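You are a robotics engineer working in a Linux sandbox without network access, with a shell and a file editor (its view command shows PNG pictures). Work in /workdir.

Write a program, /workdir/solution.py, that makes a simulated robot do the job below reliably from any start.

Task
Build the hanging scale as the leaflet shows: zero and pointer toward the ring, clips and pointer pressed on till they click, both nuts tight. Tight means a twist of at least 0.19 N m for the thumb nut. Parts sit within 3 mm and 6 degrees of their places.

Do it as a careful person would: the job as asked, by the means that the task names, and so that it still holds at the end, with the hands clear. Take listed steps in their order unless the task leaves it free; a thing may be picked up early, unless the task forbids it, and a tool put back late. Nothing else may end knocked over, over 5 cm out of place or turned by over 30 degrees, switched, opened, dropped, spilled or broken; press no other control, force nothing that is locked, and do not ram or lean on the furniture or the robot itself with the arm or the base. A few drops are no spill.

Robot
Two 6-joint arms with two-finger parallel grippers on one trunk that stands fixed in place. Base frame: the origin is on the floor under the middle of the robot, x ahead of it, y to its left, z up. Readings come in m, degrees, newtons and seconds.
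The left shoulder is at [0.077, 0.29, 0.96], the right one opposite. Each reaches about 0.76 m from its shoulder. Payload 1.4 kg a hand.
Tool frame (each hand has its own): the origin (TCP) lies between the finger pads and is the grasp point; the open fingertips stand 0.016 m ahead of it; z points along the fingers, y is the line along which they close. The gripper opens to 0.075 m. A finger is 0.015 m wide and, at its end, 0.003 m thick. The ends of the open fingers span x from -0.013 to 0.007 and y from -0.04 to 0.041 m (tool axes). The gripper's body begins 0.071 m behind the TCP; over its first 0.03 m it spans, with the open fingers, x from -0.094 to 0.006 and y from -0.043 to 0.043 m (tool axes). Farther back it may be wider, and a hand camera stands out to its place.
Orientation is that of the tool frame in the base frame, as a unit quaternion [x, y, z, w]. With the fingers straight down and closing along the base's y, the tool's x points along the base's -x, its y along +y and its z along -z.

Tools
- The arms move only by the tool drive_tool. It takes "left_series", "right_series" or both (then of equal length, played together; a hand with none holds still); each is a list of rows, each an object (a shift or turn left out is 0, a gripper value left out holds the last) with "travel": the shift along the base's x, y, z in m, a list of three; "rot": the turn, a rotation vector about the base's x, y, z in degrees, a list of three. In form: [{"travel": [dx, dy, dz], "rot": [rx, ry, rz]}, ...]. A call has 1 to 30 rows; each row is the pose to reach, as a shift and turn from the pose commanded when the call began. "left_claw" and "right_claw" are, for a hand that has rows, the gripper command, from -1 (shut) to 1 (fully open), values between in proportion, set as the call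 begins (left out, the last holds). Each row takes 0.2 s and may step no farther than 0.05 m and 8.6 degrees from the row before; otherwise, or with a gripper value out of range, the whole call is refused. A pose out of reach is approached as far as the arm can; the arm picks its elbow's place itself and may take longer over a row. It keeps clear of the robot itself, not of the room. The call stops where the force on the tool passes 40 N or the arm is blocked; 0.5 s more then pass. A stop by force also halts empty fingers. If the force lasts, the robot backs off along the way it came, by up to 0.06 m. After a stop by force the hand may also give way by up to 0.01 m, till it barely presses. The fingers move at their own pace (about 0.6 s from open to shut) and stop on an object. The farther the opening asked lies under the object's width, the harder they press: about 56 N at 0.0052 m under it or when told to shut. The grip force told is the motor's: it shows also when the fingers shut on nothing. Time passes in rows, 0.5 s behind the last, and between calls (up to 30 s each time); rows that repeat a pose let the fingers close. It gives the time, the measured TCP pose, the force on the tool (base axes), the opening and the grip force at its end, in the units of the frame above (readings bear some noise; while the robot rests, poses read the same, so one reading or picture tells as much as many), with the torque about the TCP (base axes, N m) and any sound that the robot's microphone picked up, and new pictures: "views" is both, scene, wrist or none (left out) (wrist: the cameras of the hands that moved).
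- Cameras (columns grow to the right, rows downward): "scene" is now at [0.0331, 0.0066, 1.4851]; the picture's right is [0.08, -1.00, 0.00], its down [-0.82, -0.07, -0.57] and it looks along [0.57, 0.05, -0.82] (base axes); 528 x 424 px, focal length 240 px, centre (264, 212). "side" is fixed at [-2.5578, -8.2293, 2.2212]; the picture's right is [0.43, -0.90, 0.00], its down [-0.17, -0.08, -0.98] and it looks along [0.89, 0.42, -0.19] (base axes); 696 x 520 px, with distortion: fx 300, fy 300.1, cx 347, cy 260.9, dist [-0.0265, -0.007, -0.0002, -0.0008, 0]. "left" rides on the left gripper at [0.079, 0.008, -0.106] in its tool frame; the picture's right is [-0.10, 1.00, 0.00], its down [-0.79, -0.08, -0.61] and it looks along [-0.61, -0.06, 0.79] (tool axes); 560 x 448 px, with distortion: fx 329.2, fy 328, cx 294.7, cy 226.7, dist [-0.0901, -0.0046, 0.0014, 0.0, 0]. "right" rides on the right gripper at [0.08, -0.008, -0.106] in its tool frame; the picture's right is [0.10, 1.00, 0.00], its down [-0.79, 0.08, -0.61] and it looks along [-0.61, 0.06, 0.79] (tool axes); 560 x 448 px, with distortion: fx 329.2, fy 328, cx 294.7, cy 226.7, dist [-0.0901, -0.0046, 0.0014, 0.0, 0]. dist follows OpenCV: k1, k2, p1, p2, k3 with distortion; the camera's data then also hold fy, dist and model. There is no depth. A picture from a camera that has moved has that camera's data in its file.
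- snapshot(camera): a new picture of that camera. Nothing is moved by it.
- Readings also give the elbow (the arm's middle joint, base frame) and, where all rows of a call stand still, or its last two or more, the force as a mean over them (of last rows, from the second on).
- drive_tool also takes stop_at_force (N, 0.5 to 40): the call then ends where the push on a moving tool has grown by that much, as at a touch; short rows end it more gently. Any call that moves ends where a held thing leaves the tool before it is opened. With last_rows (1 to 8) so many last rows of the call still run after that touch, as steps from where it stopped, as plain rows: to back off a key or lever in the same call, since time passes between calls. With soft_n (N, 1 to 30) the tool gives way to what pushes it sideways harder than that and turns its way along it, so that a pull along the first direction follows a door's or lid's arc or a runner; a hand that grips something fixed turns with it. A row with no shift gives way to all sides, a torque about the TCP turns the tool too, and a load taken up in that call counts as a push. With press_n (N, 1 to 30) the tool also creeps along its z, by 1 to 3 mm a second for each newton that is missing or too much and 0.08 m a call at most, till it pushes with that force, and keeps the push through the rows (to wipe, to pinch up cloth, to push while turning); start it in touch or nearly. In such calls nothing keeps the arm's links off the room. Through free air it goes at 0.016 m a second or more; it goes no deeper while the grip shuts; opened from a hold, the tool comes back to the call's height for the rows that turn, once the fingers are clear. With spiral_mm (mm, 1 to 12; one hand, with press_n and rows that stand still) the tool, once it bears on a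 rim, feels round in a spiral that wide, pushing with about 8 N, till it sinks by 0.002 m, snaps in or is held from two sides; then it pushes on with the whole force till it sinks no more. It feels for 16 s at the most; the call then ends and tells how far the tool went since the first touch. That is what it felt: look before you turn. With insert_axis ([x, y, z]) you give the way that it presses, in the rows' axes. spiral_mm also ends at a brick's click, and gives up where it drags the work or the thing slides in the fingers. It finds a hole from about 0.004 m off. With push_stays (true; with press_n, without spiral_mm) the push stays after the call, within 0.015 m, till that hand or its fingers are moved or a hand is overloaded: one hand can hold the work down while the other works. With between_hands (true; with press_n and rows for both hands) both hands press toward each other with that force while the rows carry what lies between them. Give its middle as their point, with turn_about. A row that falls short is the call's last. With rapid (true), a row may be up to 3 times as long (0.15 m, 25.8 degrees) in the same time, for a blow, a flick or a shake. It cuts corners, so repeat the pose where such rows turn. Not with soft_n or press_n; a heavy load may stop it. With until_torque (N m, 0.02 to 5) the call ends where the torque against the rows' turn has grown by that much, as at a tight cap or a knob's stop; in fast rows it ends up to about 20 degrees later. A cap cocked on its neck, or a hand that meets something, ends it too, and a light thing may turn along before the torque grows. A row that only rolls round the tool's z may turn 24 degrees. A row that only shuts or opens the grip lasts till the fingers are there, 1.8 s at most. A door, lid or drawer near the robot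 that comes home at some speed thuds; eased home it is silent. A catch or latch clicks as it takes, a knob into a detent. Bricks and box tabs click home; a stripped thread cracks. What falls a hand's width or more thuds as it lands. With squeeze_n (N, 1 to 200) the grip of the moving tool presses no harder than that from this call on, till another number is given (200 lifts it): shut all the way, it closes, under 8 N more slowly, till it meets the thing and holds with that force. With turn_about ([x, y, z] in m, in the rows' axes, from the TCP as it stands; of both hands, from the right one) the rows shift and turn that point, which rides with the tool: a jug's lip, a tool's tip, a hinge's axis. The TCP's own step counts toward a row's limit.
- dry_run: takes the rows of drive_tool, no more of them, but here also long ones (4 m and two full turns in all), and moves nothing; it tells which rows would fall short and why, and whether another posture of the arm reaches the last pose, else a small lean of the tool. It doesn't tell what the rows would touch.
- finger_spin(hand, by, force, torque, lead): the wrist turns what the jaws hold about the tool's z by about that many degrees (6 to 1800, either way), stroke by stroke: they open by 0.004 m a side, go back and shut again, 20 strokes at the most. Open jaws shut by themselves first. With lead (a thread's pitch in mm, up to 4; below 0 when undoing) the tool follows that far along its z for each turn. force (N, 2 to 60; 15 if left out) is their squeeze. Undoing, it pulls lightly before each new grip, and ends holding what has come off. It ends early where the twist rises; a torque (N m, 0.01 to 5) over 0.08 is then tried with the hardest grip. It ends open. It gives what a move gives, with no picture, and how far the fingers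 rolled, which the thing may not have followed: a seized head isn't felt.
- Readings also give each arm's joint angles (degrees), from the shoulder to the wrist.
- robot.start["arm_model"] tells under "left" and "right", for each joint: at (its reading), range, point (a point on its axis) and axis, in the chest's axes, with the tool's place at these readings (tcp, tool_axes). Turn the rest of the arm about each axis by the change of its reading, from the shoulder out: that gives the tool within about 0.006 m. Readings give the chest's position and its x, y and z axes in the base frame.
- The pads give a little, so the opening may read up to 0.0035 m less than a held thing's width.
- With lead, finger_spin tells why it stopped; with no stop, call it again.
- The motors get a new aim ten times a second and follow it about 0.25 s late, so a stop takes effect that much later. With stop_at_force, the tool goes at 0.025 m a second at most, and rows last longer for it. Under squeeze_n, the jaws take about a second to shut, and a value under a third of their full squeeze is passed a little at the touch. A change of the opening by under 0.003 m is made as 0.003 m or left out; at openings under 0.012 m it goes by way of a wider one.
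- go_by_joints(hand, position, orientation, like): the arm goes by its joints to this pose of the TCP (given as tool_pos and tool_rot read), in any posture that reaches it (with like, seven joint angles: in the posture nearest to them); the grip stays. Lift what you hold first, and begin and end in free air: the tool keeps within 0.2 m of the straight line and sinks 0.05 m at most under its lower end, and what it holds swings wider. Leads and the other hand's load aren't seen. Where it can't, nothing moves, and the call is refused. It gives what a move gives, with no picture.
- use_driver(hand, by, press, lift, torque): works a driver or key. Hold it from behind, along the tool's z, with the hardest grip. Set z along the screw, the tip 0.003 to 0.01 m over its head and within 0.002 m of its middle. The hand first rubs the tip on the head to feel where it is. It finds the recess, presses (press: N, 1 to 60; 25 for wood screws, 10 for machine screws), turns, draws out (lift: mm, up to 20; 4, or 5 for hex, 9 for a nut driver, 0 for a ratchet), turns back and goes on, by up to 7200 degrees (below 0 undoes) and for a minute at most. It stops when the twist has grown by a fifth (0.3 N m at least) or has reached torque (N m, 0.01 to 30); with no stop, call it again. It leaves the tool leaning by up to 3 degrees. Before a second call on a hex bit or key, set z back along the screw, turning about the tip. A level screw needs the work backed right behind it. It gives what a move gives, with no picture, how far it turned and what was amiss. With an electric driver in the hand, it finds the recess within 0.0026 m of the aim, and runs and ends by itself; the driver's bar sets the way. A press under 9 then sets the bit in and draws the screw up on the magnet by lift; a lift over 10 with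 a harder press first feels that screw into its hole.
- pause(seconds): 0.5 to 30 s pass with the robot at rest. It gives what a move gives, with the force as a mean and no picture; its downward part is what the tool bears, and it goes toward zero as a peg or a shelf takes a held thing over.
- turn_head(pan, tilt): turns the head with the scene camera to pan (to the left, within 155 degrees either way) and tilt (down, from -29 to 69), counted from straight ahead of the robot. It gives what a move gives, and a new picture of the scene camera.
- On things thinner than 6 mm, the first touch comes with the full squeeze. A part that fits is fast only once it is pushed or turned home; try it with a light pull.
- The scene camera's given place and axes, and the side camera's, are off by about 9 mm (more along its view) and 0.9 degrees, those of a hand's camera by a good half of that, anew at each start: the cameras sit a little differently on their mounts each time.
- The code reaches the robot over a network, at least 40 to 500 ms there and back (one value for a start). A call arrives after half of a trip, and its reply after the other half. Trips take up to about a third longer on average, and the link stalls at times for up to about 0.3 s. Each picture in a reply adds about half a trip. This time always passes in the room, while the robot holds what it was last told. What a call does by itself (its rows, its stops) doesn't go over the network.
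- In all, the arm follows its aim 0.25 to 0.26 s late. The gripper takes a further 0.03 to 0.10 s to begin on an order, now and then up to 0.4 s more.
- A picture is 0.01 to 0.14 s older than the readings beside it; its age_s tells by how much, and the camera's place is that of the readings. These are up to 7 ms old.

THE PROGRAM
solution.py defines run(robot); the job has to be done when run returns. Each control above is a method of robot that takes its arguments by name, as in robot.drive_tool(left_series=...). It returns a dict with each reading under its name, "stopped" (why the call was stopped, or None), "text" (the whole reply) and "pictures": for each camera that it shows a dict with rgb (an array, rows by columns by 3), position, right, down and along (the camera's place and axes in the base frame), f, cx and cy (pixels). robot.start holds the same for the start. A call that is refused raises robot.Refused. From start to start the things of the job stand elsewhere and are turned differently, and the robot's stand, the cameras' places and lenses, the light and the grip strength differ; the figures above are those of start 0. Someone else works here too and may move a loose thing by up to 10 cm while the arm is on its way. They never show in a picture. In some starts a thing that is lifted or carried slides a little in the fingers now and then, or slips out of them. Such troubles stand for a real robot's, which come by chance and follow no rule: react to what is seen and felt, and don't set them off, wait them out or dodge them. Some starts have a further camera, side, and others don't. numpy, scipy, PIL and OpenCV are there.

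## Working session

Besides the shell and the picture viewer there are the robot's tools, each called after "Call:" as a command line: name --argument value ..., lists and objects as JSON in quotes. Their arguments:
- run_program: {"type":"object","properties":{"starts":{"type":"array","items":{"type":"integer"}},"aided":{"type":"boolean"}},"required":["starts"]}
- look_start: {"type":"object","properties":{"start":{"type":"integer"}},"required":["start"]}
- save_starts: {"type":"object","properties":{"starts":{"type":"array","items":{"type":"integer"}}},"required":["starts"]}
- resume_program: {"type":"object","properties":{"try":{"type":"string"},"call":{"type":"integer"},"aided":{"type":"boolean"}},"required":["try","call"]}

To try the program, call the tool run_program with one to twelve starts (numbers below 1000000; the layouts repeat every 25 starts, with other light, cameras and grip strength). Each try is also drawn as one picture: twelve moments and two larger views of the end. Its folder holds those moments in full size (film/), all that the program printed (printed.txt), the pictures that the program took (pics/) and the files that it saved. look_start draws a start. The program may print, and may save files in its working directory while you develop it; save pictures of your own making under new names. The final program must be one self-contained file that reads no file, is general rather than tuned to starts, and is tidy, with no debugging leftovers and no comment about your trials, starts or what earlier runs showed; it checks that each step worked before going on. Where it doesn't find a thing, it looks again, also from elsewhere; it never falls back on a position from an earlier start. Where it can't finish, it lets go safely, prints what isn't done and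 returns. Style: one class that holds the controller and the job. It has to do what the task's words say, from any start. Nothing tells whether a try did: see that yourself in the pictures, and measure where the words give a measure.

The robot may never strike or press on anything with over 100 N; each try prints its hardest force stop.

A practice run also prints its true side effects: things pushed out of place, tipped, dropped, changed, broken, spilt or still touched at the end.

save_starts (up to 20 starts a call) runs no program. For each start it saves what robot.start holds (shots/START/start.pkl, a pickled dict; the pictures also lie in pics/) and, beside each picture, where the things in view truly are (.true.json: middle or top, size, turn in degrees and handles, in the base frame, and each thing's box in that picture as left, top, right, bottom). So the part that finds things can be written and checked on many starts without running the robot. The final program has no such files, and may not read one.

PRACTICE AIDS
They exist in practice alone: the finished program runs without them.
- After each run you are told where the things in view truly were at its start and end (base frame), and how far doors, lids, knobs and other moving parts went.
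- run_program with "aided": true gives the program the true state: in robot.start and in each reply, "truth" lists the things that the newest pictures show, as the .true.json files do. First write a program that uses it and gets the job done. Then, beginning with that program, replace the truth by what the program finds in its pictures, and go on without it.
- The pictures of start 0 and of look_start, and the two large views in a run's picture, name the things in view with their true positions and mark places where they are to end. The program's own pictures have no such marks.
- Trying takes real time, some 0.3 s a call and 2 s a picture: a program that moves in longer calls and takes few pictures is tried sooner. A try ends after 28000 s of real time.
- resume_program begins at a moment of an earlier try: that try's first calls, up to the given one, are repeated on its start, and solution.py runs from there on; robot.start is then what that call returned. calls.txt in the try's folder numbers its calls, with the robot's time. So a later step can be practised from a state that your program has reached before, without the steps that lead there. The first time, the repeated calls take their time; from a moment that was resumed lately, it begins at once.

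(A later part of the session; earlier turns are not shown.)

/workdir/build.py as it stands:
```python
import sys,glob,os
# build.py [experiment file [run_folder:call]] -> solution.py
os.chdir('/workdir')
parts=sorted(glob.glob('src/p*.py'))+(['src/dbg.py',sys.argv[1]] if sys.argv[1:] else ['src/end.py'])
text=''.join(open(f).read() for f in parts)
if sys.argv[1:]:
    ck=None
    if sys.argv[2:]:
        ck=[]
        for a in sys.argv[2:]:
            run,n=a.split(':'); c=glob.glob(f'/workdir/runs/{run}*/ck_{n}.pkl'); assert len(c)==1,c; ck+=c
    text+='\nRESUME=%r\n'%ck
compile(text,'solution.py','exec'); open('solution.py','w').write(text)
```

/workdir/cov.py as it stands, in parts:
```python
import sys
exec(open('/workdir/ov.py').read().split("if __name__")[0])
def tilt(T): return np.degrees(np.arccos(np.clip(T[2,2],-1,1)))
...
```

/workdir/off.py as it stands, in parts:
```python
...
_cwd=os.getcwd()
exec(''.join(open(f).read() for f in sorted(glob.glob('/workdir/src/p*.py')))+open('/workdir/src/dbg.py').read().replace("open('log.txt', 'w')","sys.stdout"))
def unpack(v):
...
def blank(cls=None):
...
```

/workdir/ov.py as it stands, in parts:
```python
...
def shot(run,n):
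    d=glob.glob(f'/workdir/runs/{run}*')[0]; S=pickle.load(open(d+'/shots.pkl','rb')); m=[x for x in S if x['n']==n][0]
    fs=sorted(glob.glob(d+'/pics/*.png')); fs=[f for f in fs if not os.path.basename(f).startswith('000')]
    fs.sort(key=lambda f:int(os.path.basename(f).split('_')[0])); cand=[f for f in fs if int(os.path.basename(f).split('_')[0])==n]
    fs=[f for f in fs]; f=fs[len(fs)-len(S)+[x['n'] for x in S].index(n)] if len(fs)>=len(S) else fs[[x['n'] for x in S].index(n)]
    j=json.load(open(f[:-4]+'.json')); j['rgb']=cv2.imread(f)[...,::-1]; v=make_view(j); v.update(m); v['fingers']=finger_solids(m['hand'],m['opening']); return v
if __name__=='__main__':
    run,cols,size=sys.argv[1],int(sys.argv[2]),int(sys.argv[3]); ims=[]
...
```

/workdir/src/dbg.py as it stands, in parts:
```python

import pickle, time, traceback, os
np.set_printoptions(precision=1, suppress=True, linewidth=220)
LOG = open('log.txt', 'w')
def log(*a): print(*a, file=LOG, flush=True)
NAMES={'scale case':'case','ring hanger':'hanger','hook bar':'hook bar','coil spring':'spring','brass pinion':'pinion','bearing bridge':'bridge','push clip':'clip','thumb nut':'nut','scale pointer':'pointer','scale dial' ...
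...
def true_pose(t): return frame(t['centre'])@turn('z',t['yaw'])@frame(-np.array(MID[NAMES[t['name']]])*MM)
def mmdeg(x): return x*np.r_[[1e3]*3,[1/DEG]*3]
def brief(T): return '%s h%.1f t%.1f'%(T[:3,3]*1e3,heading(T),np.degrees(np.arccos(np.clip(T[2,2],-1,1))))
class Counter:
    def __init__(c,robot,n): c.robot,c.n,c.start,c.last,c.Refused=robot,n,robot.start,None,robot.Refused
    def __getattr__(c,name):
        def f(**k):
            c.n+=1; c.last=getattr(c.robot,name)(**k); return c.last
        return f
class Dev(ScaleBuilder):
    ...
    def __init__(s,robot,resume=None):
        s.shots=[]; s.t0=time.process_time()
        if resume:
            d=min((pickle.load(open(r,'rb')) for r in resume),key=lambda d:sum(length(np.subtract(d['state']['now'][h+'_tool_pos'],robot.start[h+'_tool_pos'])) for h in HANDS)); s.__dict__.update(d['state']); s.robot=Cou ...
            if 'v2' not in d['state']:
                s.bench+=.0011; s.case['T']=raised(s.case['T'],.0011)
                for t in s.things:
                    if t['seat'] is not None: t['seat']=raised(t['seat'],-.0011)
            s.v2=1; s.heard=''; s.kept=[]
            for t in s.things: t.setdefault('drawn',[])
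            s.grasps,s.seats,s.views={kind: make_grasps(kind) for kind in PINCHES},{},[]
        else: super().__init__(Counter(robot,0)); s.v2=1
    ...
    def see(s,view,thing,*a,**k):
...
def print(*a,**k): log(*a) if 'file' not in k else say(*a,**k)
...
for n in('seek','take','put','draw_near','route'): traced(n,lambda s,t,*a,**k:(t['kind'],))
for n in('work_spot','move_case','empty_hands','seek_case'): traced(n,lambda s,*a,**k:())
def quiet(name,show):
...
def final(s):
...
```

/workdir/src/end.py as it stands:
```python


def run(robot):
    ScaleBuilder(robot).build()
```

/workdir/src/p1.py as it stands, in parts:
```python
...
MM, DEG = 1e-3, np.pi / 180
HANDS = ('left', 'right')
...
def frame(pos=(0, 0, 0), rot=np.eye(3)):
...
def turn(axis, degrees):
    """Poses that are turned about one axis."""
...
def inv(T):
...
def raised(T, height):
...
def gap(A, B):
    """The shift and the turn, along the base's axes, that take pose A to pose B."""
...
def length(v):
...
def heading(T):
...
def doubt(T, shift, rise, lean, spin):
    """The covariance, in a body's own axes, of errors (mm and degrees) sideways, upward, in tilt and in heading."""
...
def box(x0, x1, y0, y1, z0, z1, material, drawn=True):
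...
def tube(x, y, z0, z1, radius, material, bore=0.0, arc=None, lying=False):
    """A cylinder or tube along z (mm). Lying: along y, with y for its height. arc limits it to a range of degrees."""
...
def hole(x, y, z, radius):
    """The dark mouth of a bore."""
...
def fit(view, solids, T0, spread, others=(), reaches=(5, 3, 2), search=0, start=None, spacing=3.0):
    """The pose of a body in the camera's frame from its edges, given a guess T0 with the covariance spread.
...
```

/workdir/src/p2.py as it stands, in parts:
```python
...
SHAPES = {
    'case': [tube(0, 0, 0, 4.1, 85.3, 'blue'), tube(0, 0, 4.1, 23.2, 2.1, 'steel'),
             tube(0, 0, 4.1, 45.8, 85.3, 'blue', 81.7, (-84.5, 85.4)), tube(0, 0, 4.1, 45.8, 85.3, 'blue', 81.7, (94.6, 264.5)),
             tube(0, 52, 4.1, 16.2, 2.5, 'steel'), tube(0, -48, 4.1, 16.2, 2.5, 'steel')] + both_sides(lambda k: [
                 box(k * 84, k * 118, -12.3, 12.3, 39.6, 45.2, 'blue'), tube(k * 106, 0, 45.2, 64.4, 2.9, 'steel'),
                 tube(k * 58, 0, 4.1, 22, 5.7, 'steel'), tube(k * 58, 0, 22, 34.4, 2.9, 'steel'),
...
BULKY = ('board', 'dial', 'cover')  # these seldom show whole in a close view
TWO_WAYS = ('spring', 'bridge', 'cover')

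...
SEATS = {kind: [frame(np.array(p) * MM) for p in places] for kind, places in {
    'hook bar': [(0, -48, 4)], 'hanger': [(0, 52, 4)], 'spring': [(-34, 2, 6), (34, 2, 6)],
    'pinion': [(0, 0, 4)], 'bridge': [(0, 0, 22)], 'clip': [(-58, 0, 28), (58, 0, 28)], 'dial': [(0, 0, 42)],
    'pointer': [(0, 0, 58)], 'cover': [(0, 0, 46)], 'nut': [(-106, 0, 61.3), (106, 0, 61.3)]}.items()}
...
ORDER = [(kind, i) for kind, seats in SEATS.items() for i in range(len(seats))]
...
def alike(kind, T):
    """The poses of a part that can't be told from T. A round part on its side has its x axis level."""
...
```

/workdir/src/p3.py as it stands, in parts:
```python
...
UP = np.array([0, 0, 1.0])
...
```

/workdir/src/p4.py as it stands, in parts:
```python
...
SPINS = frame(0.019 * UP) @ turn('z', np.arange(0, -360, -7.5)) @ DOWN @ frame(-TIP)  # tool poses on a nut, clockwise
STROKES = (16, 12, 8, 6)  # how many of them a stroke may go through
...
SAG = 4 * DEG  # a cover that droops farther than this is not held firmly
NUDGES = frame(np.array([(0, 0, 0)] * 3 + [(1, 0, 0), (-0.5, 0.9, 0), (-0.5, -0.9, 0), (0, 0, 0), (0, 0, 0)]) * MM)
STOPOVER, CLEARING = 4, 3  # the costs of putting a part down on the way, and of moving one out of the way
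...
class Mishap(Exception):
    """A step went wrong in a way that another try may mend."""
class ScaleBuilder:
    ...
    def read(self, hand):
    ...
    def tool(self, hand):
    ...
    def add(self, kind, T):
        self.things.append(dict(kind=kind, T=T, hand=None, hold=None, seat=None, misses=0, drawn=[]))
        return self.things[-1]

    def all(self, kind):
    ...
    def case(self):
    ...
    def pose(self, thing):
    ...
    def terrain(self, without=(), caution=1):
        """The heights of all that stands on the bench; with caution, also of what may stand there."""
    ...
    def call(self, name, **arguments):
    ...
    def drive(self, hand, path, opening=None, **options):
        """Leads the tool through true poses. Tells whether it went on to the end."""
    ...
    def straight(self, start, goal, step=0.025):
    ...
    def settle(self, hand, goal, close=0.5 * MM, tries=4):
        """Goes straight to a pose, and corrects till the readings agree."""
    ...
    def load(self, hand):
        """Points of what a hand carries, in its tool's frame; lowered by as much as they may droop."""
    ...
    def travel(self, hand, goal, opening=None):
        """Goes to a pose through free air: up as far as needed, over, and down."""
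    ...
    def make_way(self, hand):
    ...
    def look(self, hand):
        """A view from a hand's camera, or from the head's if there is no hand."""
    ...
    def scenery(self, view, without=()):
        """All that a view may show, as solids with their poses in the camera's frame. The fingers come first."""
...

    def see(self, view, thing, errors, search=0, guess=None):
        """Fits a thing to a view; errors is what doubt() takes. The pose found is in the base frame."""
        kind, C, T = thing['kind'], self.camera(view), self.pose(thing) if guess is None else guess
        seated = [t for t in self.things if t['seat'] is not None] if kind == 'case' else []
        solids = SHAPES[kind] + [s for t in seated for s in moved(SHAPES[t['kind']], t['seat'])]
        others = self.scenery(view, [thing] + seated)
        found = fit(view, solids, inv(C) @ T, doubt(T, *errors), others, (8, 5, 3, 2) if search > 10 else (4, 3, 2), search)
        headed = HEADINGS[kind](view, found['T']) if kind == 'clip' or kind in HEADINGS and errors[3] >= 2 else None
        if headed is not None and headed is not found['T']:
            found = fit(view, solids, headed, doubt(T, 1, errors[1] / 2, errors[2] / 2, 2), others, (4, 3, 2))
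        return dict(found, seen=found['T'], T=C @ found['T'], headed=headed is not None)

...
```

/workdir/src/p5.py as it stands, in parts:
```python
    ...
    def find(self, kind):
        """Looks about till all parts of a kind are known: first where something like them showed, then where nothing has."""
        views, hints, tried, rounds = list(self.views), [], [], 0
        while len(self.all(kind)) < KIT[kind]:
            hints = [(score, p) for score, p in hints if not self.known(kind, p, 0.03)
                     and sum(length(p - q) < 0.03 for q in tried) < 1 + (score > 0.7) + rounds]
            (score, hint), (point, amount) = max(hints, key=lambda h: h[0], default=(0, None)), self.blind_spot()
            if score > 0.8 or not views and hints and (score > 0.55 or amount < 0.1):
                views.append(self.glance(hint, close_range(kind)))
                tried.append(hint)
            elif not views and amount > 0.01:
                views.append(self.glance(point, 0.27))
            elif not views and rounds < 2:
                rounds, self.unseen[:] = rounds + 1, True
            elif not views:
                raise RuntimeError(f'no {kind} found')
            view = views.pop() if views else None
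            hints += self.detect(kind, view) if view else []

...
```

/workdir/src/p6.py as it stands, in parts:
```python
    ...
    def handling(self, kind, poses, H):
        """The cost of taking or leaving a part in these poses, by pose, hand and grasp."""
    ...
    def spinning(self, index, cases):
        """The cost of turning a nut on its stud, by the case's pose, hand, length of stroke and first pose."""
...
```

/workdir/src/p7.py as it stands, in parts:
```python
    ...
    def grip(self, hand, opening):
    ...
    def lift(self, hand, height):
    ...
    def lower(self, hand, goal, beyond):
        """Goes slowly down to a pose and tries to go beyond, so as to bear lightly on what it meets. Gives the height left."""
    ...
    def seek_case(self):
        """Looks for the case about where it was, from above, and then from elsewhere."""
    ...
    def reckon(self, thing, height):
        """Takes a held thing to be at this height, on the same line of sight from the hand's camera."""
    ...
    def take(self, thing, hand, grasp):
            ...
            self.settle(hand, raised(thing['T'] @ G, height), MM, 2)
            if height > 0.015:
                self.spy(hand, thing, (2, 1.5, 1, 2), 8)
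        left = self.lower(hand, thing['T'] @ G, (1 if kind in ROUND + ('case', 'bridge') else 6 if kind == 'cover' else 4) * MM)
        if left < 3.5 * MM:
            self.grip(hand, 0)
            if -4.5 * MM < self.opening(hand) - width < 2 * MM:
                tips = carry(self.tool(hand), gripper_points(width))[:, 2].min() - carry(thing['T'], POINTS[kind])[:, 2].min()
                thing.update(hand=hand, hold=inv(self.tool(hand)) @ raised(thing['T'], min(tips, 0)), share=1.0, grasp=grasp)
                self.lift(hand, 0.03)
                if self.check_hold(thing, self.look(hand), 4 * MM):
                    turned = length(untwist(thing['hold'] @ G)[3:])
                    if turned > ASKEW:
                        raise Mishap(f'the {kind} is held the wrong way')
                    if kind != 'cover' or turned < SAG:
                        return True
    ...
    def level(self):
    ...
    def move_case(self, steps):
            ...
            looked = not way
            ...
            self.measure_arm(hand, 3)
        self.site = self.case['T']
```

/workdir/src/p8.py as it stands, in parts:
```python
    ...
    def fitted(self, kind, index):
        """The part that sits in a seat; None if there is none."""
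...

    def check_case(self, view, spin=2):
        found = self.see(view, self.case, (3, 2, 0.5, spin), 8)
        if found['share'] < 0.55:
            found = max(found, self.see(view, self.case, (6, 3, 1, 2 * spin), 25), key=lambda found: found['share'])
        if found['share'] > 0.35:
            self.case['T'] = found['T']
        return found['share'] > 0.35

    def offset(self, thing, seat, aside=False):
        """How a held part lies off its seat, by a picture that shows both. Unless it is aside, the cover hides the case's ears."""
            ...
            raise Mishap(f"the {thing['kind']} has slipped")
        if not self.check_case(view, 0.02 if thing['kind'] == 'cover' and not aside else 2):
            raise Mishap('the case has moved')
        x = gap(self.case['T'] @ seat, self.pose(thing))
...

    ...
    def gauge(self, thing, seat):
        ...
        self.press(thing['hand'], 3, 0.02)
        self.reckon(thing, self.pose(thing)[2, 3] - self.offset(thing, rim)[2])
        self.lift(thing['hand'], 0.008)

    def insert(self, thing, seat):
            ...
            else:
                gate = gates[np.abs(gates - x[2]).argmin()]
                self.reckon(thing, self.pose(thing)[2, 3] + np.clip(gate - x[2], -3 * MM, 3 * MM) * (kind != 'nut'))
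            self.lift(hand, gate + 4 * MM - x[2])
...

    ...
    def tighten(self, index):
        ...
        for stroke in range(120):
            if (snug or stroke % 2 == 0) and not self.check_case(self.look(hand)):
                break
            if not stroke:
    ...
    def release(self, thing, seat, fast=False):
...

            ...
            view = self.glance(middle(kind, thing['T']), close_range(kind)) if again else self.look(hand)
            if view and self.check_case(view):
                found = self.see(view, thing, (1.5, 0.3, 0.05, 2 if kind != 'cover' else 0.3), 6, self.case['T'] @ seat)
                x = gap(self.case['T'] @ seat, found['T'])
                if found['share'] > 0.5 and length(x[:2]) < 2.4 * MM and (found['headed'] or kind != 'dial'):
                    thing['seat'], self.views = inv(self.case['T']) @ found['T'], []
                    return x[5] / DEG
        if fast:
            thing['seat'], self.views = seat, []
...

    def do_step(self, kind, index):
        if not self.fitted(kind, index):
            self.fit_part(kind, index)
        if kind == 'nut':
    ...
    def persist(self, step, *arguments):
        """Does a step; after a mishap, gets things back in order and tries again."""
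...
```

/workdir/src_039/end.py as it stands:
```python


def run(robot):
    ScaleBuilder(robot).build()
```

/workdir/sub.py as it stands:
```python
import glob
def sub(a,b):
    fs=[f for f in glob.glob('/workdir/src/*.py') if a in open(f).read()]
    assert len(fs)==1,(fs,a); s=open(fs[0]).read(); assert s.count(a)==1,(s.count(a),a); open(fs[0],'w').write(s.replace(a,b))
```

View /workdir/v/a.png

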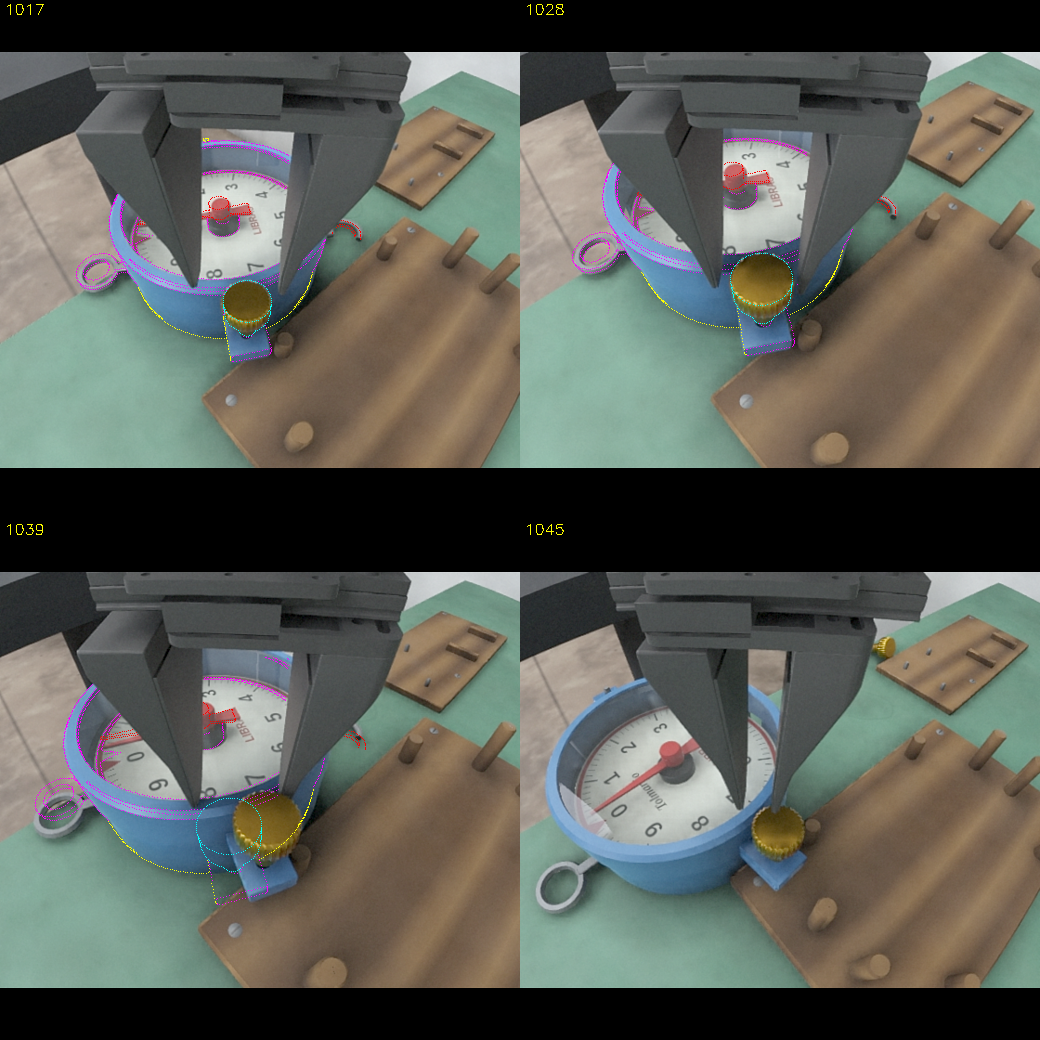

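```bash
cd /workdir && cat > nut.py <<'E'
import sys
exec(open('/workdir/ov.py').read().split("if __name__")[0])
exec(open('/workdir/src/dbg.py').read().split("class Counter")[0].replace("LOG = open('log.txt', 'w')","").replace("import pickle, time, traceback, os",""))
EAR=lambda k:[box(k*84,k*118,-12.3,12.3,39.6,45.2,'blue'),tube(k*106,0,45.2,64.4,2.9,'steel'),box(k*84,k*119,-12.2,12.2,46,55.6,'blue'),hole(k*106,0,55.6,3.35)]
for run in sys.argv[1:]:
    S=pickle.load(open(glob.glob(f'/workdir/runs/{run}*')[0]+'/shots.pkl','rb')); held=[m for m in S if m['tag'] in('insert',) and any(k=='nut' and h==m['hand'] for k,T,h,se in m['poses'] if h)]
    R=[]
    for m in held[::2][:22]:
        v=shot(run,m['n']); s=blank(); h=v['hand']; tool=v['camera']@inv(v['mount']); s.mount={h:v['mount']}; s.tool=lambda h:tool; s.root={h:np.zeros(3) for h in HANDS}; s.camera=lambda v:v['camera']; s.opening=lambda h:v['opening']; s.bench=.74
        C=[T for k,T,hh,se in v['poses'] if k=='case'][0]
        s.things=[dict(kind=k,T=P,hand=hh,seat=inv(C)@P if se else None,hold=inv(tool)@P) for k,P,hh,se in v['poses']]; t=[t for t in s.things if t['hand']][0]
        tr=[x for x in m['truth'] if x['name'] in NAMES]; c=[true_pose(x) for x in tr if 'case' in x['name']][0]
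        k=np.sign((inv(C)@s.pose(t))[0,3]); seat=SEATS['nut'][int(k>0)]
        true=min((mmdeg(gap(seat,inv(c)@true_pose(x)))[:3] for x in tr if 'nut' in x['name']),key=length)
        row=[]; N=s.see(v,t,(.3,.3,.05,.5))['T']
        def err(T): return mmdeg(gap(seat,inv(T)@N))[:3]-true
        f=s.see(v,s.case,(3,2,.5,2),8); row+=[*err(f['T']),f['share']*10]
        cov=s.all('cover')[0]; cov['seat']=min(alike('cover',SEATS['cover'][0]),key=lambda T:length(gap(T,cov['seat'])))
        f=s.see(v,s.case,(3,2,.5,2),8); row+=[*err(f['T']),f['share']*10]; s.case['T']=f['T']
        rest=[([x for x in SHAPES['cover'][:2]],f['seen']@cov['seat'])]+[(v['fingers'],inv(v['mount'])),(SHAPES['nut'],inv(v['camera'])@N)]
        g=fit(v,EAR(k),f['seen'],doubt(f['T'],1.5,.3,.05,.05),rest,(4,3,2),spacing=1.5); row+=[*err(v['camera']@g['T']),g['share']*10]
        R.append(row)
    R=np.array(R); print(run,len(R),'\nmean',R.mean(0),'\nsd  ',R.std(0))
E
python nut.py 042_start101 033_start0 035_start0 2>&1 | tail -12
```

```text
numpy/_core/_methods.py:222: RuntimeWarning: Degrees of freedom <= 0 for slice
  ret = _var(a, axis=axis, dtype=dtype, out=out, ddof=ddof,
numpy/_core/_methods.py:180: RuntimeWarning: invalid value encountered in divide
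  arrmean = um.true_divide(arrmean, div, out=arrmean,
numpy/_core/_methods.py:214: RuntimeWarning: invalid value encountered in scalar divide
  ret = ret.dtype.type(ret / rcount)
033_start0 0 
mean nan 
sd   nan
035_start0 2 
mean [-0.4  0.9 -1.   8.1  0.8  1.3 -1.3  8.4  0.9  1.3 -1.3  7.2] 
sd   [0.3 0.1 0.1 0.2 0.3 0.1 0.1 0.2 0.3 0.1 0.1 0.2]
```

```bash
cd /workdir && python nut.py 042_start101 2>&1 | tail -3; python - <<'E'
import pickle,numpy as np
S=pickle.load(open('/workdir/runs/042_start101/shots.pkl','rb'))
for m in S:
    if m['n'] in (823,846,1010,1012,1017,1028):
        print(m['n'],[(x['name'][-5:],x['centre'],x['yaw']) for x in m['truth'] if x['name'] in('thumb nut','scale case','glazed cover') and x['centre'][2]>.77])
E
```

```text
042_start101 22 
mean [-2.8  0.4  1.8  5.8 -2.3  1.1  2.8  5.4 -1.1  1.   2.8  6.5] 
sd   [0.8 0.5 0.8 0.5 1.2 0.7 1.1 0.6 1.  0.7 1.1 0.7]
823 [('cover', [0.403, -0.082, 0.801], -31.0), ('b nut', [0.469, -0.119, 0.832], 61.0), (' case', [0.403, -0.081, 0.773], 149.0)]
846 [('cover', [0.403, -0.082, 0.801], -31.0), ('b nut', [0.491, -0.134, 0.825], 60.0), (' case', [0.403, -0.081, 0.773], 149.0)]
1010 [('cover', [0.403, -0.082, 0.801], -31.0), ('b nut', [0.493, -0.136, 0.825], 61.0), (' case', [0.403, -0.081, 0.773], 149.0)]
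1012 [('cover', [0.404, -0.082, 0.801], -31.0), ('b nut', [0.494, -0.135, 0.818], 61.0), (' case', [0.403, -0.081, 0.773], 150.0)]
1017 [('cover', [0.404, -0.082, 0.801], -31.0), ('b nut', [0.494, -0.135, 0.818], 61.0), (' case', [0.403, -0.081, 0.773], 150.0)]
1028 [('cover', [0.403, -0.083, 0.801], -31.0), ('b nut', [0.494, -0.135, 0.818], -106.0), (' case', [0.403, -0.081, 0.773], 149.0)]
```

```bash
cd /workdir && sed -n 80,131p src/p1.py
```

```text
def hull(corners, material, drawn=True):
    """A convex solid from its corners (mm). One that isn't drawn only hides what lies behind it."""
    v = np.array(corners, float) * MM
    planes = ConvexHull(v).equations
    planes = planes[np.sort(np.unique(planes.round(6) + 0.0, axis=0, return_index=True)[1])]
    on = np.abs(v @ planes[:, :3].T + planes[:, 3]) < 1e-7
    lines = [(v[i], v[j]) for i in range(len(v)) for j in range(i) if drawn and (on[i] & on[j]).sum() >= 2]
    return dict(planes=planes, lines=lines, material=MATERIALS.index(material), blocks=[v],
                centre=v.mean(0), reach=length(v - v.mean(0)).max())


def prism(outline, z0, z1, material, drawn=True):
    return hull([(x, y, z) for z in (z0, z1) for x, y in outline], material, drawn)


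def box(x0, x1, y0, y1, z0, z1, material, drawn=True):
    return prism([(x0, y0), (x1, y0), (x1, y1), (x0, y1)], z0, z1, material, drawn)


def tube(x, y, z0, z1, radius, material, bore=0.0, arc=None, lying=False):
    """A cylinder or tube along z (mm). Lying: along y, with y for its height. arc limits it to a range of degrees."""
    R = np.array([[1., 0, 0], [0, 0, 1], [0, -1, 0]]) if lying else np.eye(3)
    centre = np.array((x, (z0 + z1) / 2, y) if lying else (x, y, (z0 + z1) / 2)) * MM
    half, radius, bore = abs(z1 - z0) / 2 * MM, radius * MM, bore * MM
    a = np.radians(np.linspace(*(arc or (0, 360)), 33 if radius > 0.02 else 13))
    rims = np.array([np.c_[r * np.cos(a), r * np.sin(a), 0 * a + z] for r in (radius, bore) for z in (-half, half)])
    rims = rims @ R.T + centre
    blocks = [rims[:, i:i + 2].reshape(-1, 3) for i in range(len(a) - 1)] if bore else [rims[:2].reshape(-1, 3)]
    return dict(R=R, centre=centre, half=half, radius=radius, bore=bore, material=MATERIALS.index(material),
                arc=None if arc is None else np.radians(arc), reach=np.hypot(half, radius), blocks=blocks)


def hole(x, y, z, radius):
    """The dark mouth of a bore."""
    return tube(x, y, z - 0.02, z + 0.02, radius, 'void')


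def moved(solids, T):
    out = []
    for s in solids:
        s = dict(s, centre=carry(T, s['centre']), blocks=[carry(T, b) for b in s['blocks']])
        if 'planes' in s:
            s.update(planes=s['planes'] @ inv(T), lines=[carry(T, ends) for ends in s['lines']])
        else:
            s.update(R=T[:3, :3] @ s['R'])
        out.append(s)
    return out


def corners(solids):
    return np.vstack([b for s in solids for b in s['blocks']])
```

```bash
cd /workdir && cat > ed.tmp.py <<'E'
from sub import sub
sub('''    def see(self, view, thing, errors, search=0, guess=None):
        """Fits a thing to a view; errors is what doubt() takes. The pose found is in the base frame."""''',
'''    def see(self, view, thing, errors, search=0, guess=None, near=None):
        """Fits a thing, or what is near a point of it, to a view; errors is what doubt() takes. Finds a pose in the base frame."""''')
sub('''        others = self.scenery(view, [thing] + seated)
''','''        others = self.scenery(view, [thing] + seated)
        if near is not None:
            others.append(([s for s in solids if length(s['centre'] - near) > 0.035], inv(C) @ T))
            solids = [s for s in solids if length(s['centre'] - near) <= 0.035]
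''')
sub('''    def check_case(self, view, spin=2):
        found = self.see(view, self.case, (3, 2, 0.5, spin), 8)
        if found['share'] < 0.55:
            found = max(found, self.see(view, self.case, (6, 3, 1, 2 * spin), 25), key=lambda found: found['share'])
        if found['share'] > 0.35:
            self.case['T'] = found['T']
        return found['share'] > 0.35
''','''    def check_case(self, view, spin=2, felt=False, stud=None):
        """Corrects the case's pose by a view, but not its height once that was felt; most closely at a stud, if given."""
        rise, lean = (0.05, 0.05) if felt else (2, 0.5)
        found = self.see(view, self.case, (3, rise, lean, spin), 8)
        if found['share'] < 0.55:
            found = max(found, self.see(view, self.case, (6, 1.5 * rise, 2 * lean, 2 * spin), 25), key=lambda found: found['share'])
        if found['share'] < 0.35:
            return False
        close = stud is not None and self.see(view, self.case, (1.5, 0.05, 0.02, 0.02), 0, found['T'], stud[:3, 3])
        self.case['T'] = (close if close and close['share'] > 0.45 else found)['T']
        return True
''')
sub('''        if not self.check_case(view, 0.02 if thing['kind'] == 'cover' and not aside else 2):
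''','''        spin = 0.02 if thing['kind'] == 'cover' and not aside else 2
        if not self.check_case(view, spin, thing['felt'], seat if thing['kind'] == 'nut' else None):
''')
sub("share=1.0, grasp=grasp)","share=1.0, grasp=grasp, felt=False)")
sub('''        self.reckon(thing, self.pose(thing)[2, 3] - self.offset(thing, rim)[2])
''','''        thing['felt'] = True
        self.reckon(thing, self.pose(thing)[2, 3] - self.offset(thing, rim)[2])
''')
sub('''                gate = gates[np.abs(gates - x[2]).argmin()]
''','''                gate, thing['felt'] = gates[np.abs(gates - x[2]).argmin()], True
''')
sub("not self.check_case(self.look(hand)):\n                break","not self.check_case(self.look(hand), 2, stroke > 0, seat):\n                break")
sub('''            if view and self.check_case(view):
                found = self.see(view, thing, (1.5, 0.3, 0.05, 2 if kind != 'cover' else 0.3), 6, self.case['T'] @ seat)
                x = gap(self.case['T'] @ seat, found['T'])
                if found['share'] > 0.5 and length(x[:2]) < 2.4 * MM and (found['headed'] or kind != 'dial'):
                    thing['seat'], self.views = inv(self.case['T']) @ found['T'], []
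                    return x[5] / DEG
''','''            if view and self.check_case(view, stud=seat if kind == 'nut' else None):
                found = self.see(view, thing, (1.5, 0.3, 0.05, 2 if kind != 'cover' else 0.3), 6, self.case['T'] @ seat)
                x = gap(self.case['T'] @ seat, found['T'])
                if found['share'] > 0.5 and length(x[:2]) < 2.4 * MM and (found['headed'] or kind != 'dial'):
                    thing['seat'], self.views = inv(self.case['T']) @ found['T'] if kind in PLAYING else seat, []
                    return x[5] / DEG
            elif again:
                self.seek_case()
                thing['T'] = self.case['T'] @ seat
''')
sub("TWO_WAYS = (","PLAYING = ('hook bar', 'hanger', 'spring', 'dial', 'pointer')  # these have play in their seats\nTWO_WAYS = (")
sub("[(0, 0, 0)] * 3 + [(1, 0, 0), (-0.5, 0.9, 0), (-0.5, -0.9, 0), (0, 0, 0), (0, 0, 0)]","[(0, 0, 0)] * 3 + [(1.4, 0, 0), (-1.4, 0, 0), (0, 1.4, 0), (0, -1.4, 0), (0, 0, 0)]")
sub('''                rounds, self.unseen[:] = rounds + 1, True
''','''                rounds, self.unseen[:] = rounds + 1, True
                if self.site is not None:
                    self.seek_case()
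''')
sub('''        self.site = self.case['T']
''','''        self.site = self.case['T']

    def draw_back(self):
        """If the case has been pushed from its place, takes it by an ear and draws it back."""
        case, x, ears = self.case, gap(self.case['T'], self.site), frame(0.04 * UP)
        if length(x[:2]) < 0.015 and abs(x[5]) < 10 * DEG or not self.level():
            return
        cost = self.handling('cover', np.array([case['T'], *self.straight(case['T'], self.site)]) @ ears, self.terrain([case])).max(0)
        if np.isinf(cost.min()):
            return
        k, grasp = np.unravel_index(cost.argmin(), cost.shape)
        hand, G = HANDS[k], ears @ self.grasps['cover']['tool'][grasp]
        self.make_way(hand)
        self.travel(hand, raised(case['T'] @ G, 0.065), 0.04)
        if not self.check_case(self.look(hand)):
            raise Mishap('the case has moved')
        self.settle(hand, raised(case['T'] @ G, 0.058), MM, 2)
        self.lower(hand, case['T'] @ G, 0)
        self.grip(hand, 0)
        self.drive(hand, self.straight(case['T'], self.site, 0.005) @ G)
        self.grip(hand, 0.04)
        self.lift(hand, 0.06)
        case['T'] = self.site
        self.seek_case()
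''')
sub('''    def do_step(self, kind, index):
''','''    def do_step(self, kind, index):
        self.draw_back()
''')
sub("for n in('work_spot','move_case','empty_hands','seek_case')","for n in('work_spot','move_case','empty_hands','seek_case','draw_back')")
sub("for t in s.things: t.setdefault('drawn',[])","for t in s.things: t.setdefault('drawn',[]); t.setdefault('felt',False)")
sub("seat=None, misses=0, drawn=[])","seat=None, misses=0, drawn=[], felt=False)")
E
python ed.tmp.py; cat > exp/rest2.py <<'E'
def experiment(s):
    c=s.all('cover')[0]
    if c['seat'] is not None: c['seat']=min(alike('cover',SEATS['cover'][0]),key=lambda T:length(gap(T,c['seat'])))
    for k,i in ORDER:
        t=s.fitted(k,i)
        if not t or k=='nut' and t['seat'][2,3]>.059: s.persist(s.do_step,k,i)
    final(s)
E
python build.py exp/rest2.py 042_start101:786
```

```text
(no output)
```

Call:
resume_program --try "runs/042_start101" --call 786 --aided true

```text
start 101: the program ran to its end; ended at 1646 s after 100 calls; force stops 0; side effects: none; picture: runs/043_start101/film.png
truly, at the start (base frame, m): ring hanger middle [0.38, -0.341, 0.748], turned 132.0 degrees; hook bar middle [0.61, -0.223, 0.748], turned 91.0 degrees; coil spring middle [0.504, -0.358, 0.746], turned 180.0 degrees; coil spring middle [0.409, -0.163, 0.746], turned -175.0 degrees; brass pinion middle [0.47, 0.145, 0.778], turned -90.0 degrees; bearing bridge middle [0.47, 0.292, 0.76], turned -90.0 degrees; scale dial middle [0.635, -0.494, 0.745], turned -101.0 degrees; glazed cover middle [0.685, 0.278, 0.755], turned 88.0 degrees; scale pointer middle [0.703, -0.332, 0.746], turned -81.0 degrees; push clip middle [0.473, 0.478, 0.746], turned 177.0 degrees; thumb nut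 middle [0.429, 0.288, 0.761], turned -94.0 degrees; push clip middle [0.447, 0.033, 0.746], turned 124.0 degrees; thumb nut middle [0.371, 0.15, 0.753], turned 180.0 degrees; scale case middle [0.575, -0.05, 0.791], turned -90.0 degrees
truly, at the end (base frame, m): ring hanger middle [0.392, -0.247, 0.752], turned 180.0 degrees; hook bar middle [0.392, -0.095, 0.752], turned -180.0 degrees; coil spring middle [0.426, -0.156, 0.753], turned 0.0 degrees; scale dial middle [0.392, -0.154, 0.787], turned -179.0 degrees; glazed cover middle [0.392, -0.155, 0.801], turned 0.0 degrees; scale pointer middle [0.392, -0.177, 0.803], turned 180.0 degrees; thumb nut middle [0.498, -0.155, 0.817], turned 63.0 degrees; thumb nut middle [0.371, 0.15, 0.753], turned 180.0 degrees; scale case middle [0.392, -0.155, 0.773], turned -180.0 degrees
ERR RuntimeError('the case is lost from sight')
28 views, clock 1646 calls 886 cpu 15 MB 165
```

```bash
cd /workdir && grep -vE "^  see" runs/043_start101/log.txt | grep -E "offset|^> [^r]|Trying|RELEASE|FINAL|Error|call [0-9]+ drive_tool ..press|STOP" | cut -c1-130 | head -70; grep -c until_torque runs/043_start101/log.txt
```

```text
> draw_back [call 786]
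> fit_part nut 0 [call 786]
> take nut [call 786]
> put nut [call 795]
> take nut [call 804]
> gauge nut [call 816]
  offset #818 [ 1.8 -0.8 21.9  0.1  0.5 -0.2] true [ 3.9 -1.4 18.5 -0.   0. ]
  offset #821 [-0.4 -0.7 14.1 -0.1  0.6 -0.3] true [ 1.6 -1.6 11.5 -0.   1. ]
  call 822 drive_tool {'press_n': 3} r [ 473.8 -124.5  853.3] F [0.2 1.3 4.6] w 24.7 51.1 
  offset #823 [ 0.2 -0.8  1.6  0.2  0.4 -0.3] true [ 2.5 -1.1 -0.5 -0.   1. ]
> insert nut [call 825]
  offset #827 [-0.2  3.1 18.7  0.   0.2 -0. ] true [ 0.9  2.2 18.2 -0.   0. ]
  offset #829 [-1.7  1.3 15.3  0.2  0.1 -0.1] true [-0.3  0.3 15.2 -0.   0. ]
  offset #832 [-0.2  2.4 15.3  0.2  0.2 -0.3] true [ 1.4  1.3 13.2 -0.   0. ]
  offset #835 [ 0.4 -1.  17.5  0.1  0.1 -0.4] true [ 2.1 -1.8 16.2 -0.   0. ]
  offset #837 [ 1.5  0.3 10.2  0.4 -0.1 -0.2] true [ 2.4 -0.4  9.2 -0.   0. ]
  offset #841 [-0.1 -2.5  9.   0.1  0.1  0.2] true [ 0.9 -3.7  8.2 -0.   0. ]
  offset #845 [-0.1  0.2  8.8 -0.1  0.1 -0. ] true [ 0.2 -0.6  8.2 -0.   0. ]
  call 846 drive_tool {'press_n': 4} r [ 497.6 -139.1  839.3] F [4.7 2.8 5.9] w 24.7 51.2 
  offset #847 [-1.1 -0.6  0.9 -0.3  0.4  0.3] true [ 0.2  1.3  0.2 -0.   0. ]
RELEASE nut #850 est [0. 0. 0.] true [ 0.2  1.3  0.2 -0.   0. ]
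> tighten 0 [call 850]
> seek_case [call 878]
RELEASE nut #886 est None true [ 0.   0.   0.2 -0.   0. ]
    raise RuntimeError('the case is lost from sight')
RuntimeError: the case is lost from sight
    raise RuntimeError('the case is lost from sight')
RuntimeError: the case is lost from sight
3
```

```bash
cd /workdir && awk '/> tighten/{p=1} p' runs/043_start101/log.txt | head -24 | cut -c1-170; python tr.py 043_start101 "case|nut" 850 890 | cut -c1-700; sed -n '850,878p' runs/043_start101/calls.txt | awk '{printf "%s:%s ", $1,$2}'; ls runs/043_start101 runs/043_start101/film
```

```text
> tighten 0 [call 850]
  see #852 r case 0.54 418 [-0.4 -0.  -0.9 -0.   0.3  0.3]
  see #852 r case 0.58 436 [-2.8  0.6 -2.4  0.2  1.   0.7]
  see #852 r case 0.61 87 [-1.9  0.6 -2.4  0.2  1.   0.7]
  grip w 24.5
  call 858 drive_tool {'until_torque': 0.2} r [ 502.8 -136.4  831.4] F [9.6 3.5 2.5] w 24.2 50.9 
  grip w 24.5
  call 863 drive_tool {'until_torque': 0.2} r [ 503.8 -137.7  832.4] F [-8.8 -3.9  3. ] w 24.5 50.6 
  see #865 r case 0.55 323 [-4.  -0.3  0.  -0.  -0.  -0. ]
  see #865 r case 0.56 327 [-4.2 -0.4 -0.  -0.1  0.  -0.1]
  see #865 r case 0.5 77 [-3.9 -0.2 -0.  -0.1  0.  -0.1]
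  grip w 24.2
  call 869 drive_tool {'until_torque': 0.2} r [ 501.7 -137.3  832.8] F [ 1.3 -2.3  4.7] w 24.2 51.0 
  grip w 0.0
  grip w 13.0
  see #876 r case 0.08 63 [ 8.5  1.2 -1.2  0.1  0.  -0. ]
  see #876 r case 0.08 63 [-1.7 16.9  0.9 -0.9 -0.3 -1.7]
  see #878 r case 0.09 60 [ 9.2  0.7 -1.   0.1  0.2  0.2]
  see #878 r case 0.12 75 [ 9.6 -5.5 -1.2 -0.2  1.2 -0.1]
> seek_case [call 878]
  see #880 r case 0.04 27 [ -9.6 -15.5  -0.4  -3.4   0.2  -1. ]
  see #880 r case 0.08 52 [-13.8 -27.8   1.1  -1.8   2.8   7.3]
  see #880 r case 0.06 38 [-10.   -4.1   1.7  -0.6  -1.9  -7.6]
  see #882 r case 0.27 245 [ 14.8 -21.   -6.9  -3.1  -1.1  -2.2]
850 nut [494, -135, 818] 59.0 0 | 850 nut [371, 150, 753] 180.0 63 | 850 case [403, -81, 773] 150.0 0 | 865 nut [493, -137, 818] -180.0 0 | 865 case [402, -82, 773] 149.0 0 | 876 nut [498, -155, 817] 63.0 0 | 876 case [392, -155, 773] -180.0 0 | 
[850, 852, 865, 876, 878, 880, 882, 884, 886]
850:1576.2 851:1578.6 852:1578.8 853:1580.1 854:1581.1 855:1582.0 856:1582.9 857:1584.2 858:1588.0 859:1592.7 860:1593.5 861:1594.3 862:1595.6 863:1599.8 864:1604.5 865:1604.6 866:1606.0 867:1606.8 868:1608.0 869:1613.1 870:1617.8 871:1618.7 872:1619.5 873:1620.8 874:1622.0 875:1623.9 876:1624.0 877:1626.4 878:1626.5 runs/043_start101:
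calls.txt
film
film.png
log.txt
pics
printed.txt
shots.pkl
solution.py

runs/043_start101/film:
00_1401s.png
01_1401s.png
02_1477s.png
03_1477s.png
04_1477s.png
05_1555s.png
06_1555s.png
07_1641s.png
08_1641s.png
09_1641s.png
10_1646s.png
11_1646s.png
```

View /workdir/runs/043_start101/film.png

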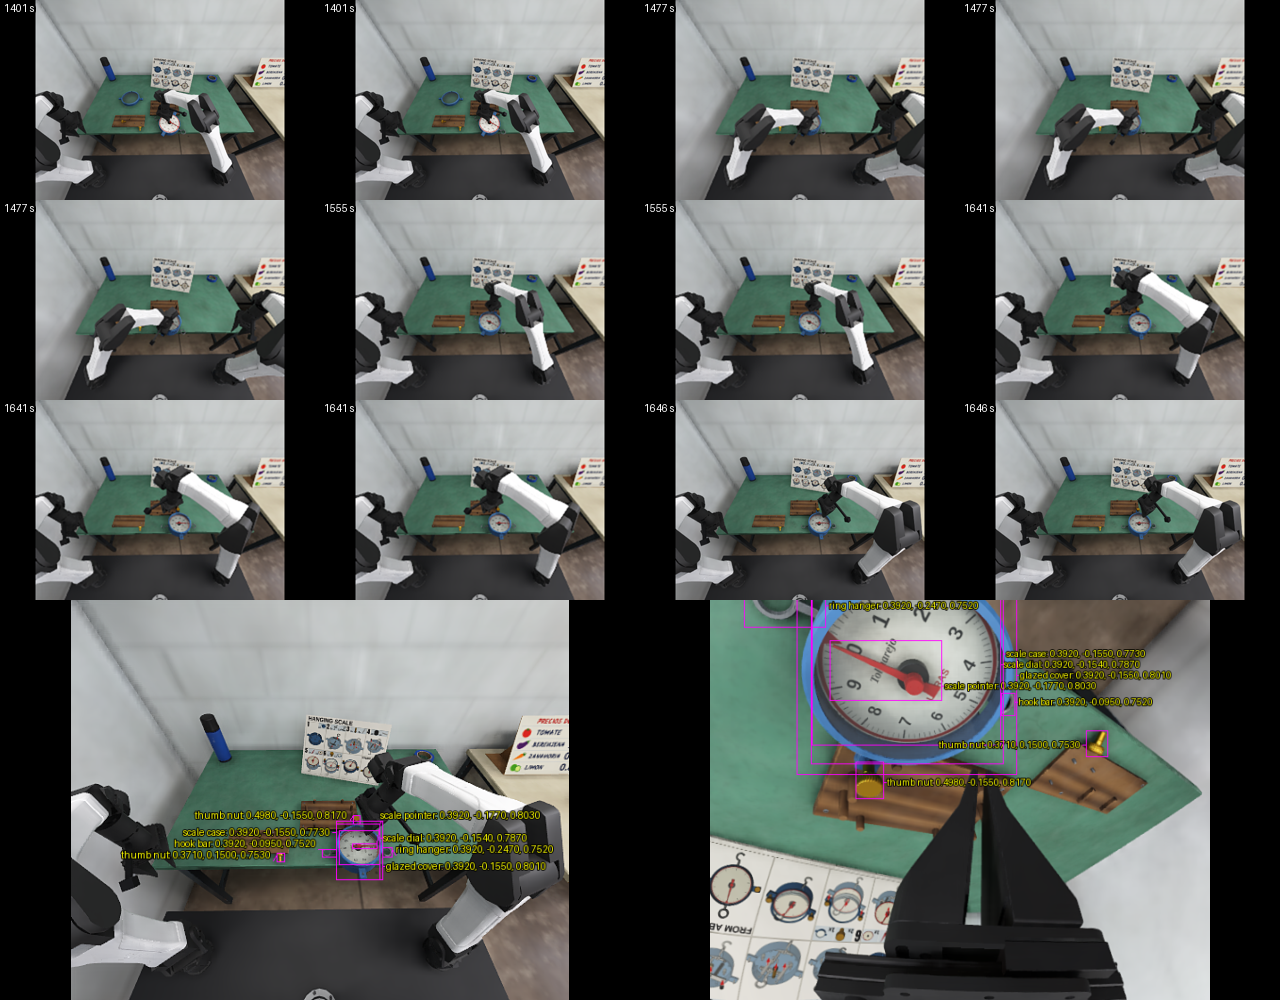

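```bash
cd /workdir && cat > exp/back.py <<'E'
def experiment(s):
    s.now=s.robot.start; h='right'
    def show(tag):
        s.look(h); log('RES',tag,'t=%.1f'%s.now['clock'],s.tool(h)[:3,3]*1e3,'h%.0f'%heading(s.tool(h)),'F',np.array(s.now[h+'_ft_force']),np.array(s.now[h+'_wrist_torque'])*10,[(x['name'][-4:],x['centre'],x['yaw']) for x in s.shots[-1]['truth'] if x['name'] in('thumb nut','scale case') and x['centre'][2]>.77])
    show('start'); s.call('pause',seconds=4); show('pause')
    T=s.tool(h); s.grip(h,0.036); show('open')
    for a in range(15,121,15):
        s.drive(h,[T@turn('z',-a+7.5),T@turn('z',-a)]); show(a)
    s.call('pause',seconds=6); show('pause')
E
python build.py exp/back.py 042_start101:786
```

```text
(no output)
```

Call:
resume_program --try "runs/043_start101" --call 869 --aided true

```text
start 101: the program ran to its end; ended at 1637 s after 23 calls; force stops 0; side effects: scale nut0 is still touched; picture: runs/044_start101/film.png
truly, at the start (base frame, m): ring hanger middle [0.38, -0.341, 0.748], turned 132.0 degrees; hook bar middle [0.61, -0.223, 0.748], turned 91.0 degrees; coil spring middle [0.504, -0.358, 0.746], turned 180.0 degrees; coil spring middle [0.409, -0.163, 0.746], turned -175.0 degrees; brass pinion middle [0.47, 0.145, 0.778], turned -90.0 degrees; bearing bridge middle [0.47, 0.292, 0.76], turned -90.0 degrees; scale dial middle [0.635, -0.494, 0.745], turned -101.0 degrees; glazed cover middle [0.685, 0.278, 0.755], turned 88.0 degrees; scale pointer middle [0.703, -0.332, 0.746], turned -81.0 degrees; push clip middle [0.473, 0.478, 0.746], turned 177.0 degrees; thumb nut middle [0.429, 0.288, 0.761], turned -94.0 degrees; push clip middle [0.447, 0.033, 0.746], turned 124.0 degrees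; thumb nut middle [0.371, 0.15, 0.753], turned 180.0 degrees; scale case middle [0.575, -0.05, 0.791], turned -90.0 degrees
truly, at the end (base frame, m): ring hanger middle [0.354, -0.161, 0.752], turned 149.0 degrees; hook bar middle [0.433, -0.031, 0.752], turned 149.0 degrees; brass pinion middle [0.402, -0.082, 0.774], turned -91.0 degrees; scale dial middle [0.402, -0.082, 0.787], turned 150.0 degrees; glazed cover middle [0.401, -0.082, 0.801], turned -31.0 degrees; scale pointer middle [0.39, -0.101, 0.803], turned 148.0 degrees; thumb nut middle [0.492, -0.137, 0.817], turned 62.0 degrees; thumb nut middle [0.371, 0.15, 0.753], turned 180.0 degrees; scale case middle [0.402, -0.082, 0.773], turned 149.0 degrees; leaflet middle [0.91, -0.136, 0.873], turned -104.0 degrees
12 views, clock 1637 calls 809 cpu 1 MB 105
```

```bash
cd /workdir && grep -E "RES|Error" runs/044_start101/log.txt | cut -c1-190
```

```text
RES start t=1613.1 [ 501.7 -137.3  832.9] h-29 F [ 0.3 -1.4  4.7] [ 2.8 -0.5  0.8] [(' nut', [0.492, -0.137, 0.817], 61.0), ('case', [0.402, -0.082, 0.773], 149.0)]
RES pause t=1618.6 [ 501.5 -137.3  833. ] h-32 F [ 1.1 -1.1  3.5] [0.8 0.4 0.5] [(' nut', [0.492, -0.137, 0.817], 61.0), ('case', [0.402, -0.082, 0.773], 149.0)]
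RES open t=1620.1 [ 496.8 -138.2  831.7] h-87 F [-5.2 -2.8  0.5] [0.  0.2 0.7] [(' nut', [0.492, -0.137, 0.817], 61.0), ('case', [0.402, -0.082, 0.773], 149.0)]
RES 15 t=1621.3 [ 500.4 -136.4  830.6] h-34 F [11.2  3.6 -0.8] [-0.1  0.4 -1. ] [(' nut', [0.492, -0.137, 0.817], 61.0), ('case', [0.402, -0.082, 0.773], 149.0)]
RES 30 t=1622.6 [ 500.  -138.2  832. ] h-96 F [2.2 0.  0. ] [ 0.2 -0.5 -0.4] [(' nut', [0.492, -0.137, 0.817], 61.0), ('case', [0.402, -0.082, 0.773], 149.0)]
RES 45 t=1623.9 [ 499.5 -137.1  833.2] h-137 F [ 4.1  1.6 -0.2] [-0.4  0.4 -0.8] [(' nut', [0.492, -0.137, 0.817], 61.0), ('case', [0.402, -0.082, 0.773], 149.0)]
RES 60 t=1625.1 [ 501.  -137.3  833.4] h-95 F [7.3 3.4 0.7] [ 0.3  0.2 -0.7] [(' nut', [0.492, -0.137, 0.817], 61.0), ('case', [0.402, -0.082, 0.773], 149.0)]
RES 75 t=1626.4 [ 500.4 -137.4  833.6] h-78 F [ 9.1  5.6 -0.8] [-0.5  0.4 -0.6] [(' nut', [0.492, -0.137, 0.817], 61.0), ('case', [0.402, -0.082, 0.773], 149.0)]
RES 90 t=1627.7 [ 500.1 -136.9  832.3] h-124 F [ 7.5  3.3 -0.8] [ 0.6  1.1 -0.9] [(' nut', [0.492, -0.137, 0.817], 61.0), ('case', [0.402, -0.082, 0.773], 149.0)]
RES 105 t=1628.9 [ 500.3 -137.1  832.6] h-116 F [ 7.1  3.7 -1.2] [ 0.   1.  -0.7] [(' nut', [0.492, -0.137, 0.817], 62.0), ('case', [0.402, -0.082, 0.773], 149.0)]
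RES 120 t=1630.3 [ 501.4 -137.9  832.8] h-140 F [-4.6 -2.2 -1.3] [ 0.6 -0.1 -0.9] [(' nut', [0.492, -0.137, 0.817], 62.0), ('case', [0.402, -0.082, 0.773], 149.0)]
RES pause t=1637.1 [ 502.  -137.9  833.4] h-136 F [-2.4  0.  -1.3] [ 0.5 -0.5 -0.4] [(' nut', [0.492, -0.137, 0.817], 62.0), ('case', [0.402, -0.082, 0.773], 149.0)]
```

```bash
cd /workdir; cat > exp/back.py <<'E'
def experiment(s):
    s.now=s.robot.start; h='right'
    S=pickle.load(open('/workdir/runs/043_start101/shots.pkl','rb')); C=[f[1] for m in S if m['n']==865 for f in m['fits']][-1]
    def show(tag):
        s.look(h); log('RES',tag,'t=%.1f'%s.now['clock'],s.tool(h)[:3,3]*1e3,'F',np.array(s.now[h+'_ft_force']),np.array(s.now[h+'_wrist_torque'])*10,[(x['name'][-4:],x['centre'],x['yaw']) for x in s.shots[-1]['truth'] if x['name'] in('thumb nut','scale case') and x['centre'][2]>.77])
    s.case['T']=C; seat=SEATS['nut'][0]
    cost=s.spinning(0,[T for k,T,_,_ in [m for m in S if m['n']==852][0]['poses'] if k=='case'][0][None])[0]; k,span,first=np.unravel_index(cost.argmin(),cost.shape)
    poses=seat@np.roll(SPINS,-first,0)[:STROKES[span]+1]; turned=-gap(C@poses[0],s.tool(h))[5]; back=poses[round(turned/(7.5*DEG))::-1]
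    log('RES',HANDS[k],span,first,turned/DEG,len(back),(C@back[0])[:3,3]*1e3)
    s.drive(h,[s.tool(h)]*2+list(C@back),0.036); show('back')
    for _ in range(3): s.call('pause',seconds=1.5); show('pause')
E
python build.py exp/back.py 042_start101:786
```

```text
(no output)
```

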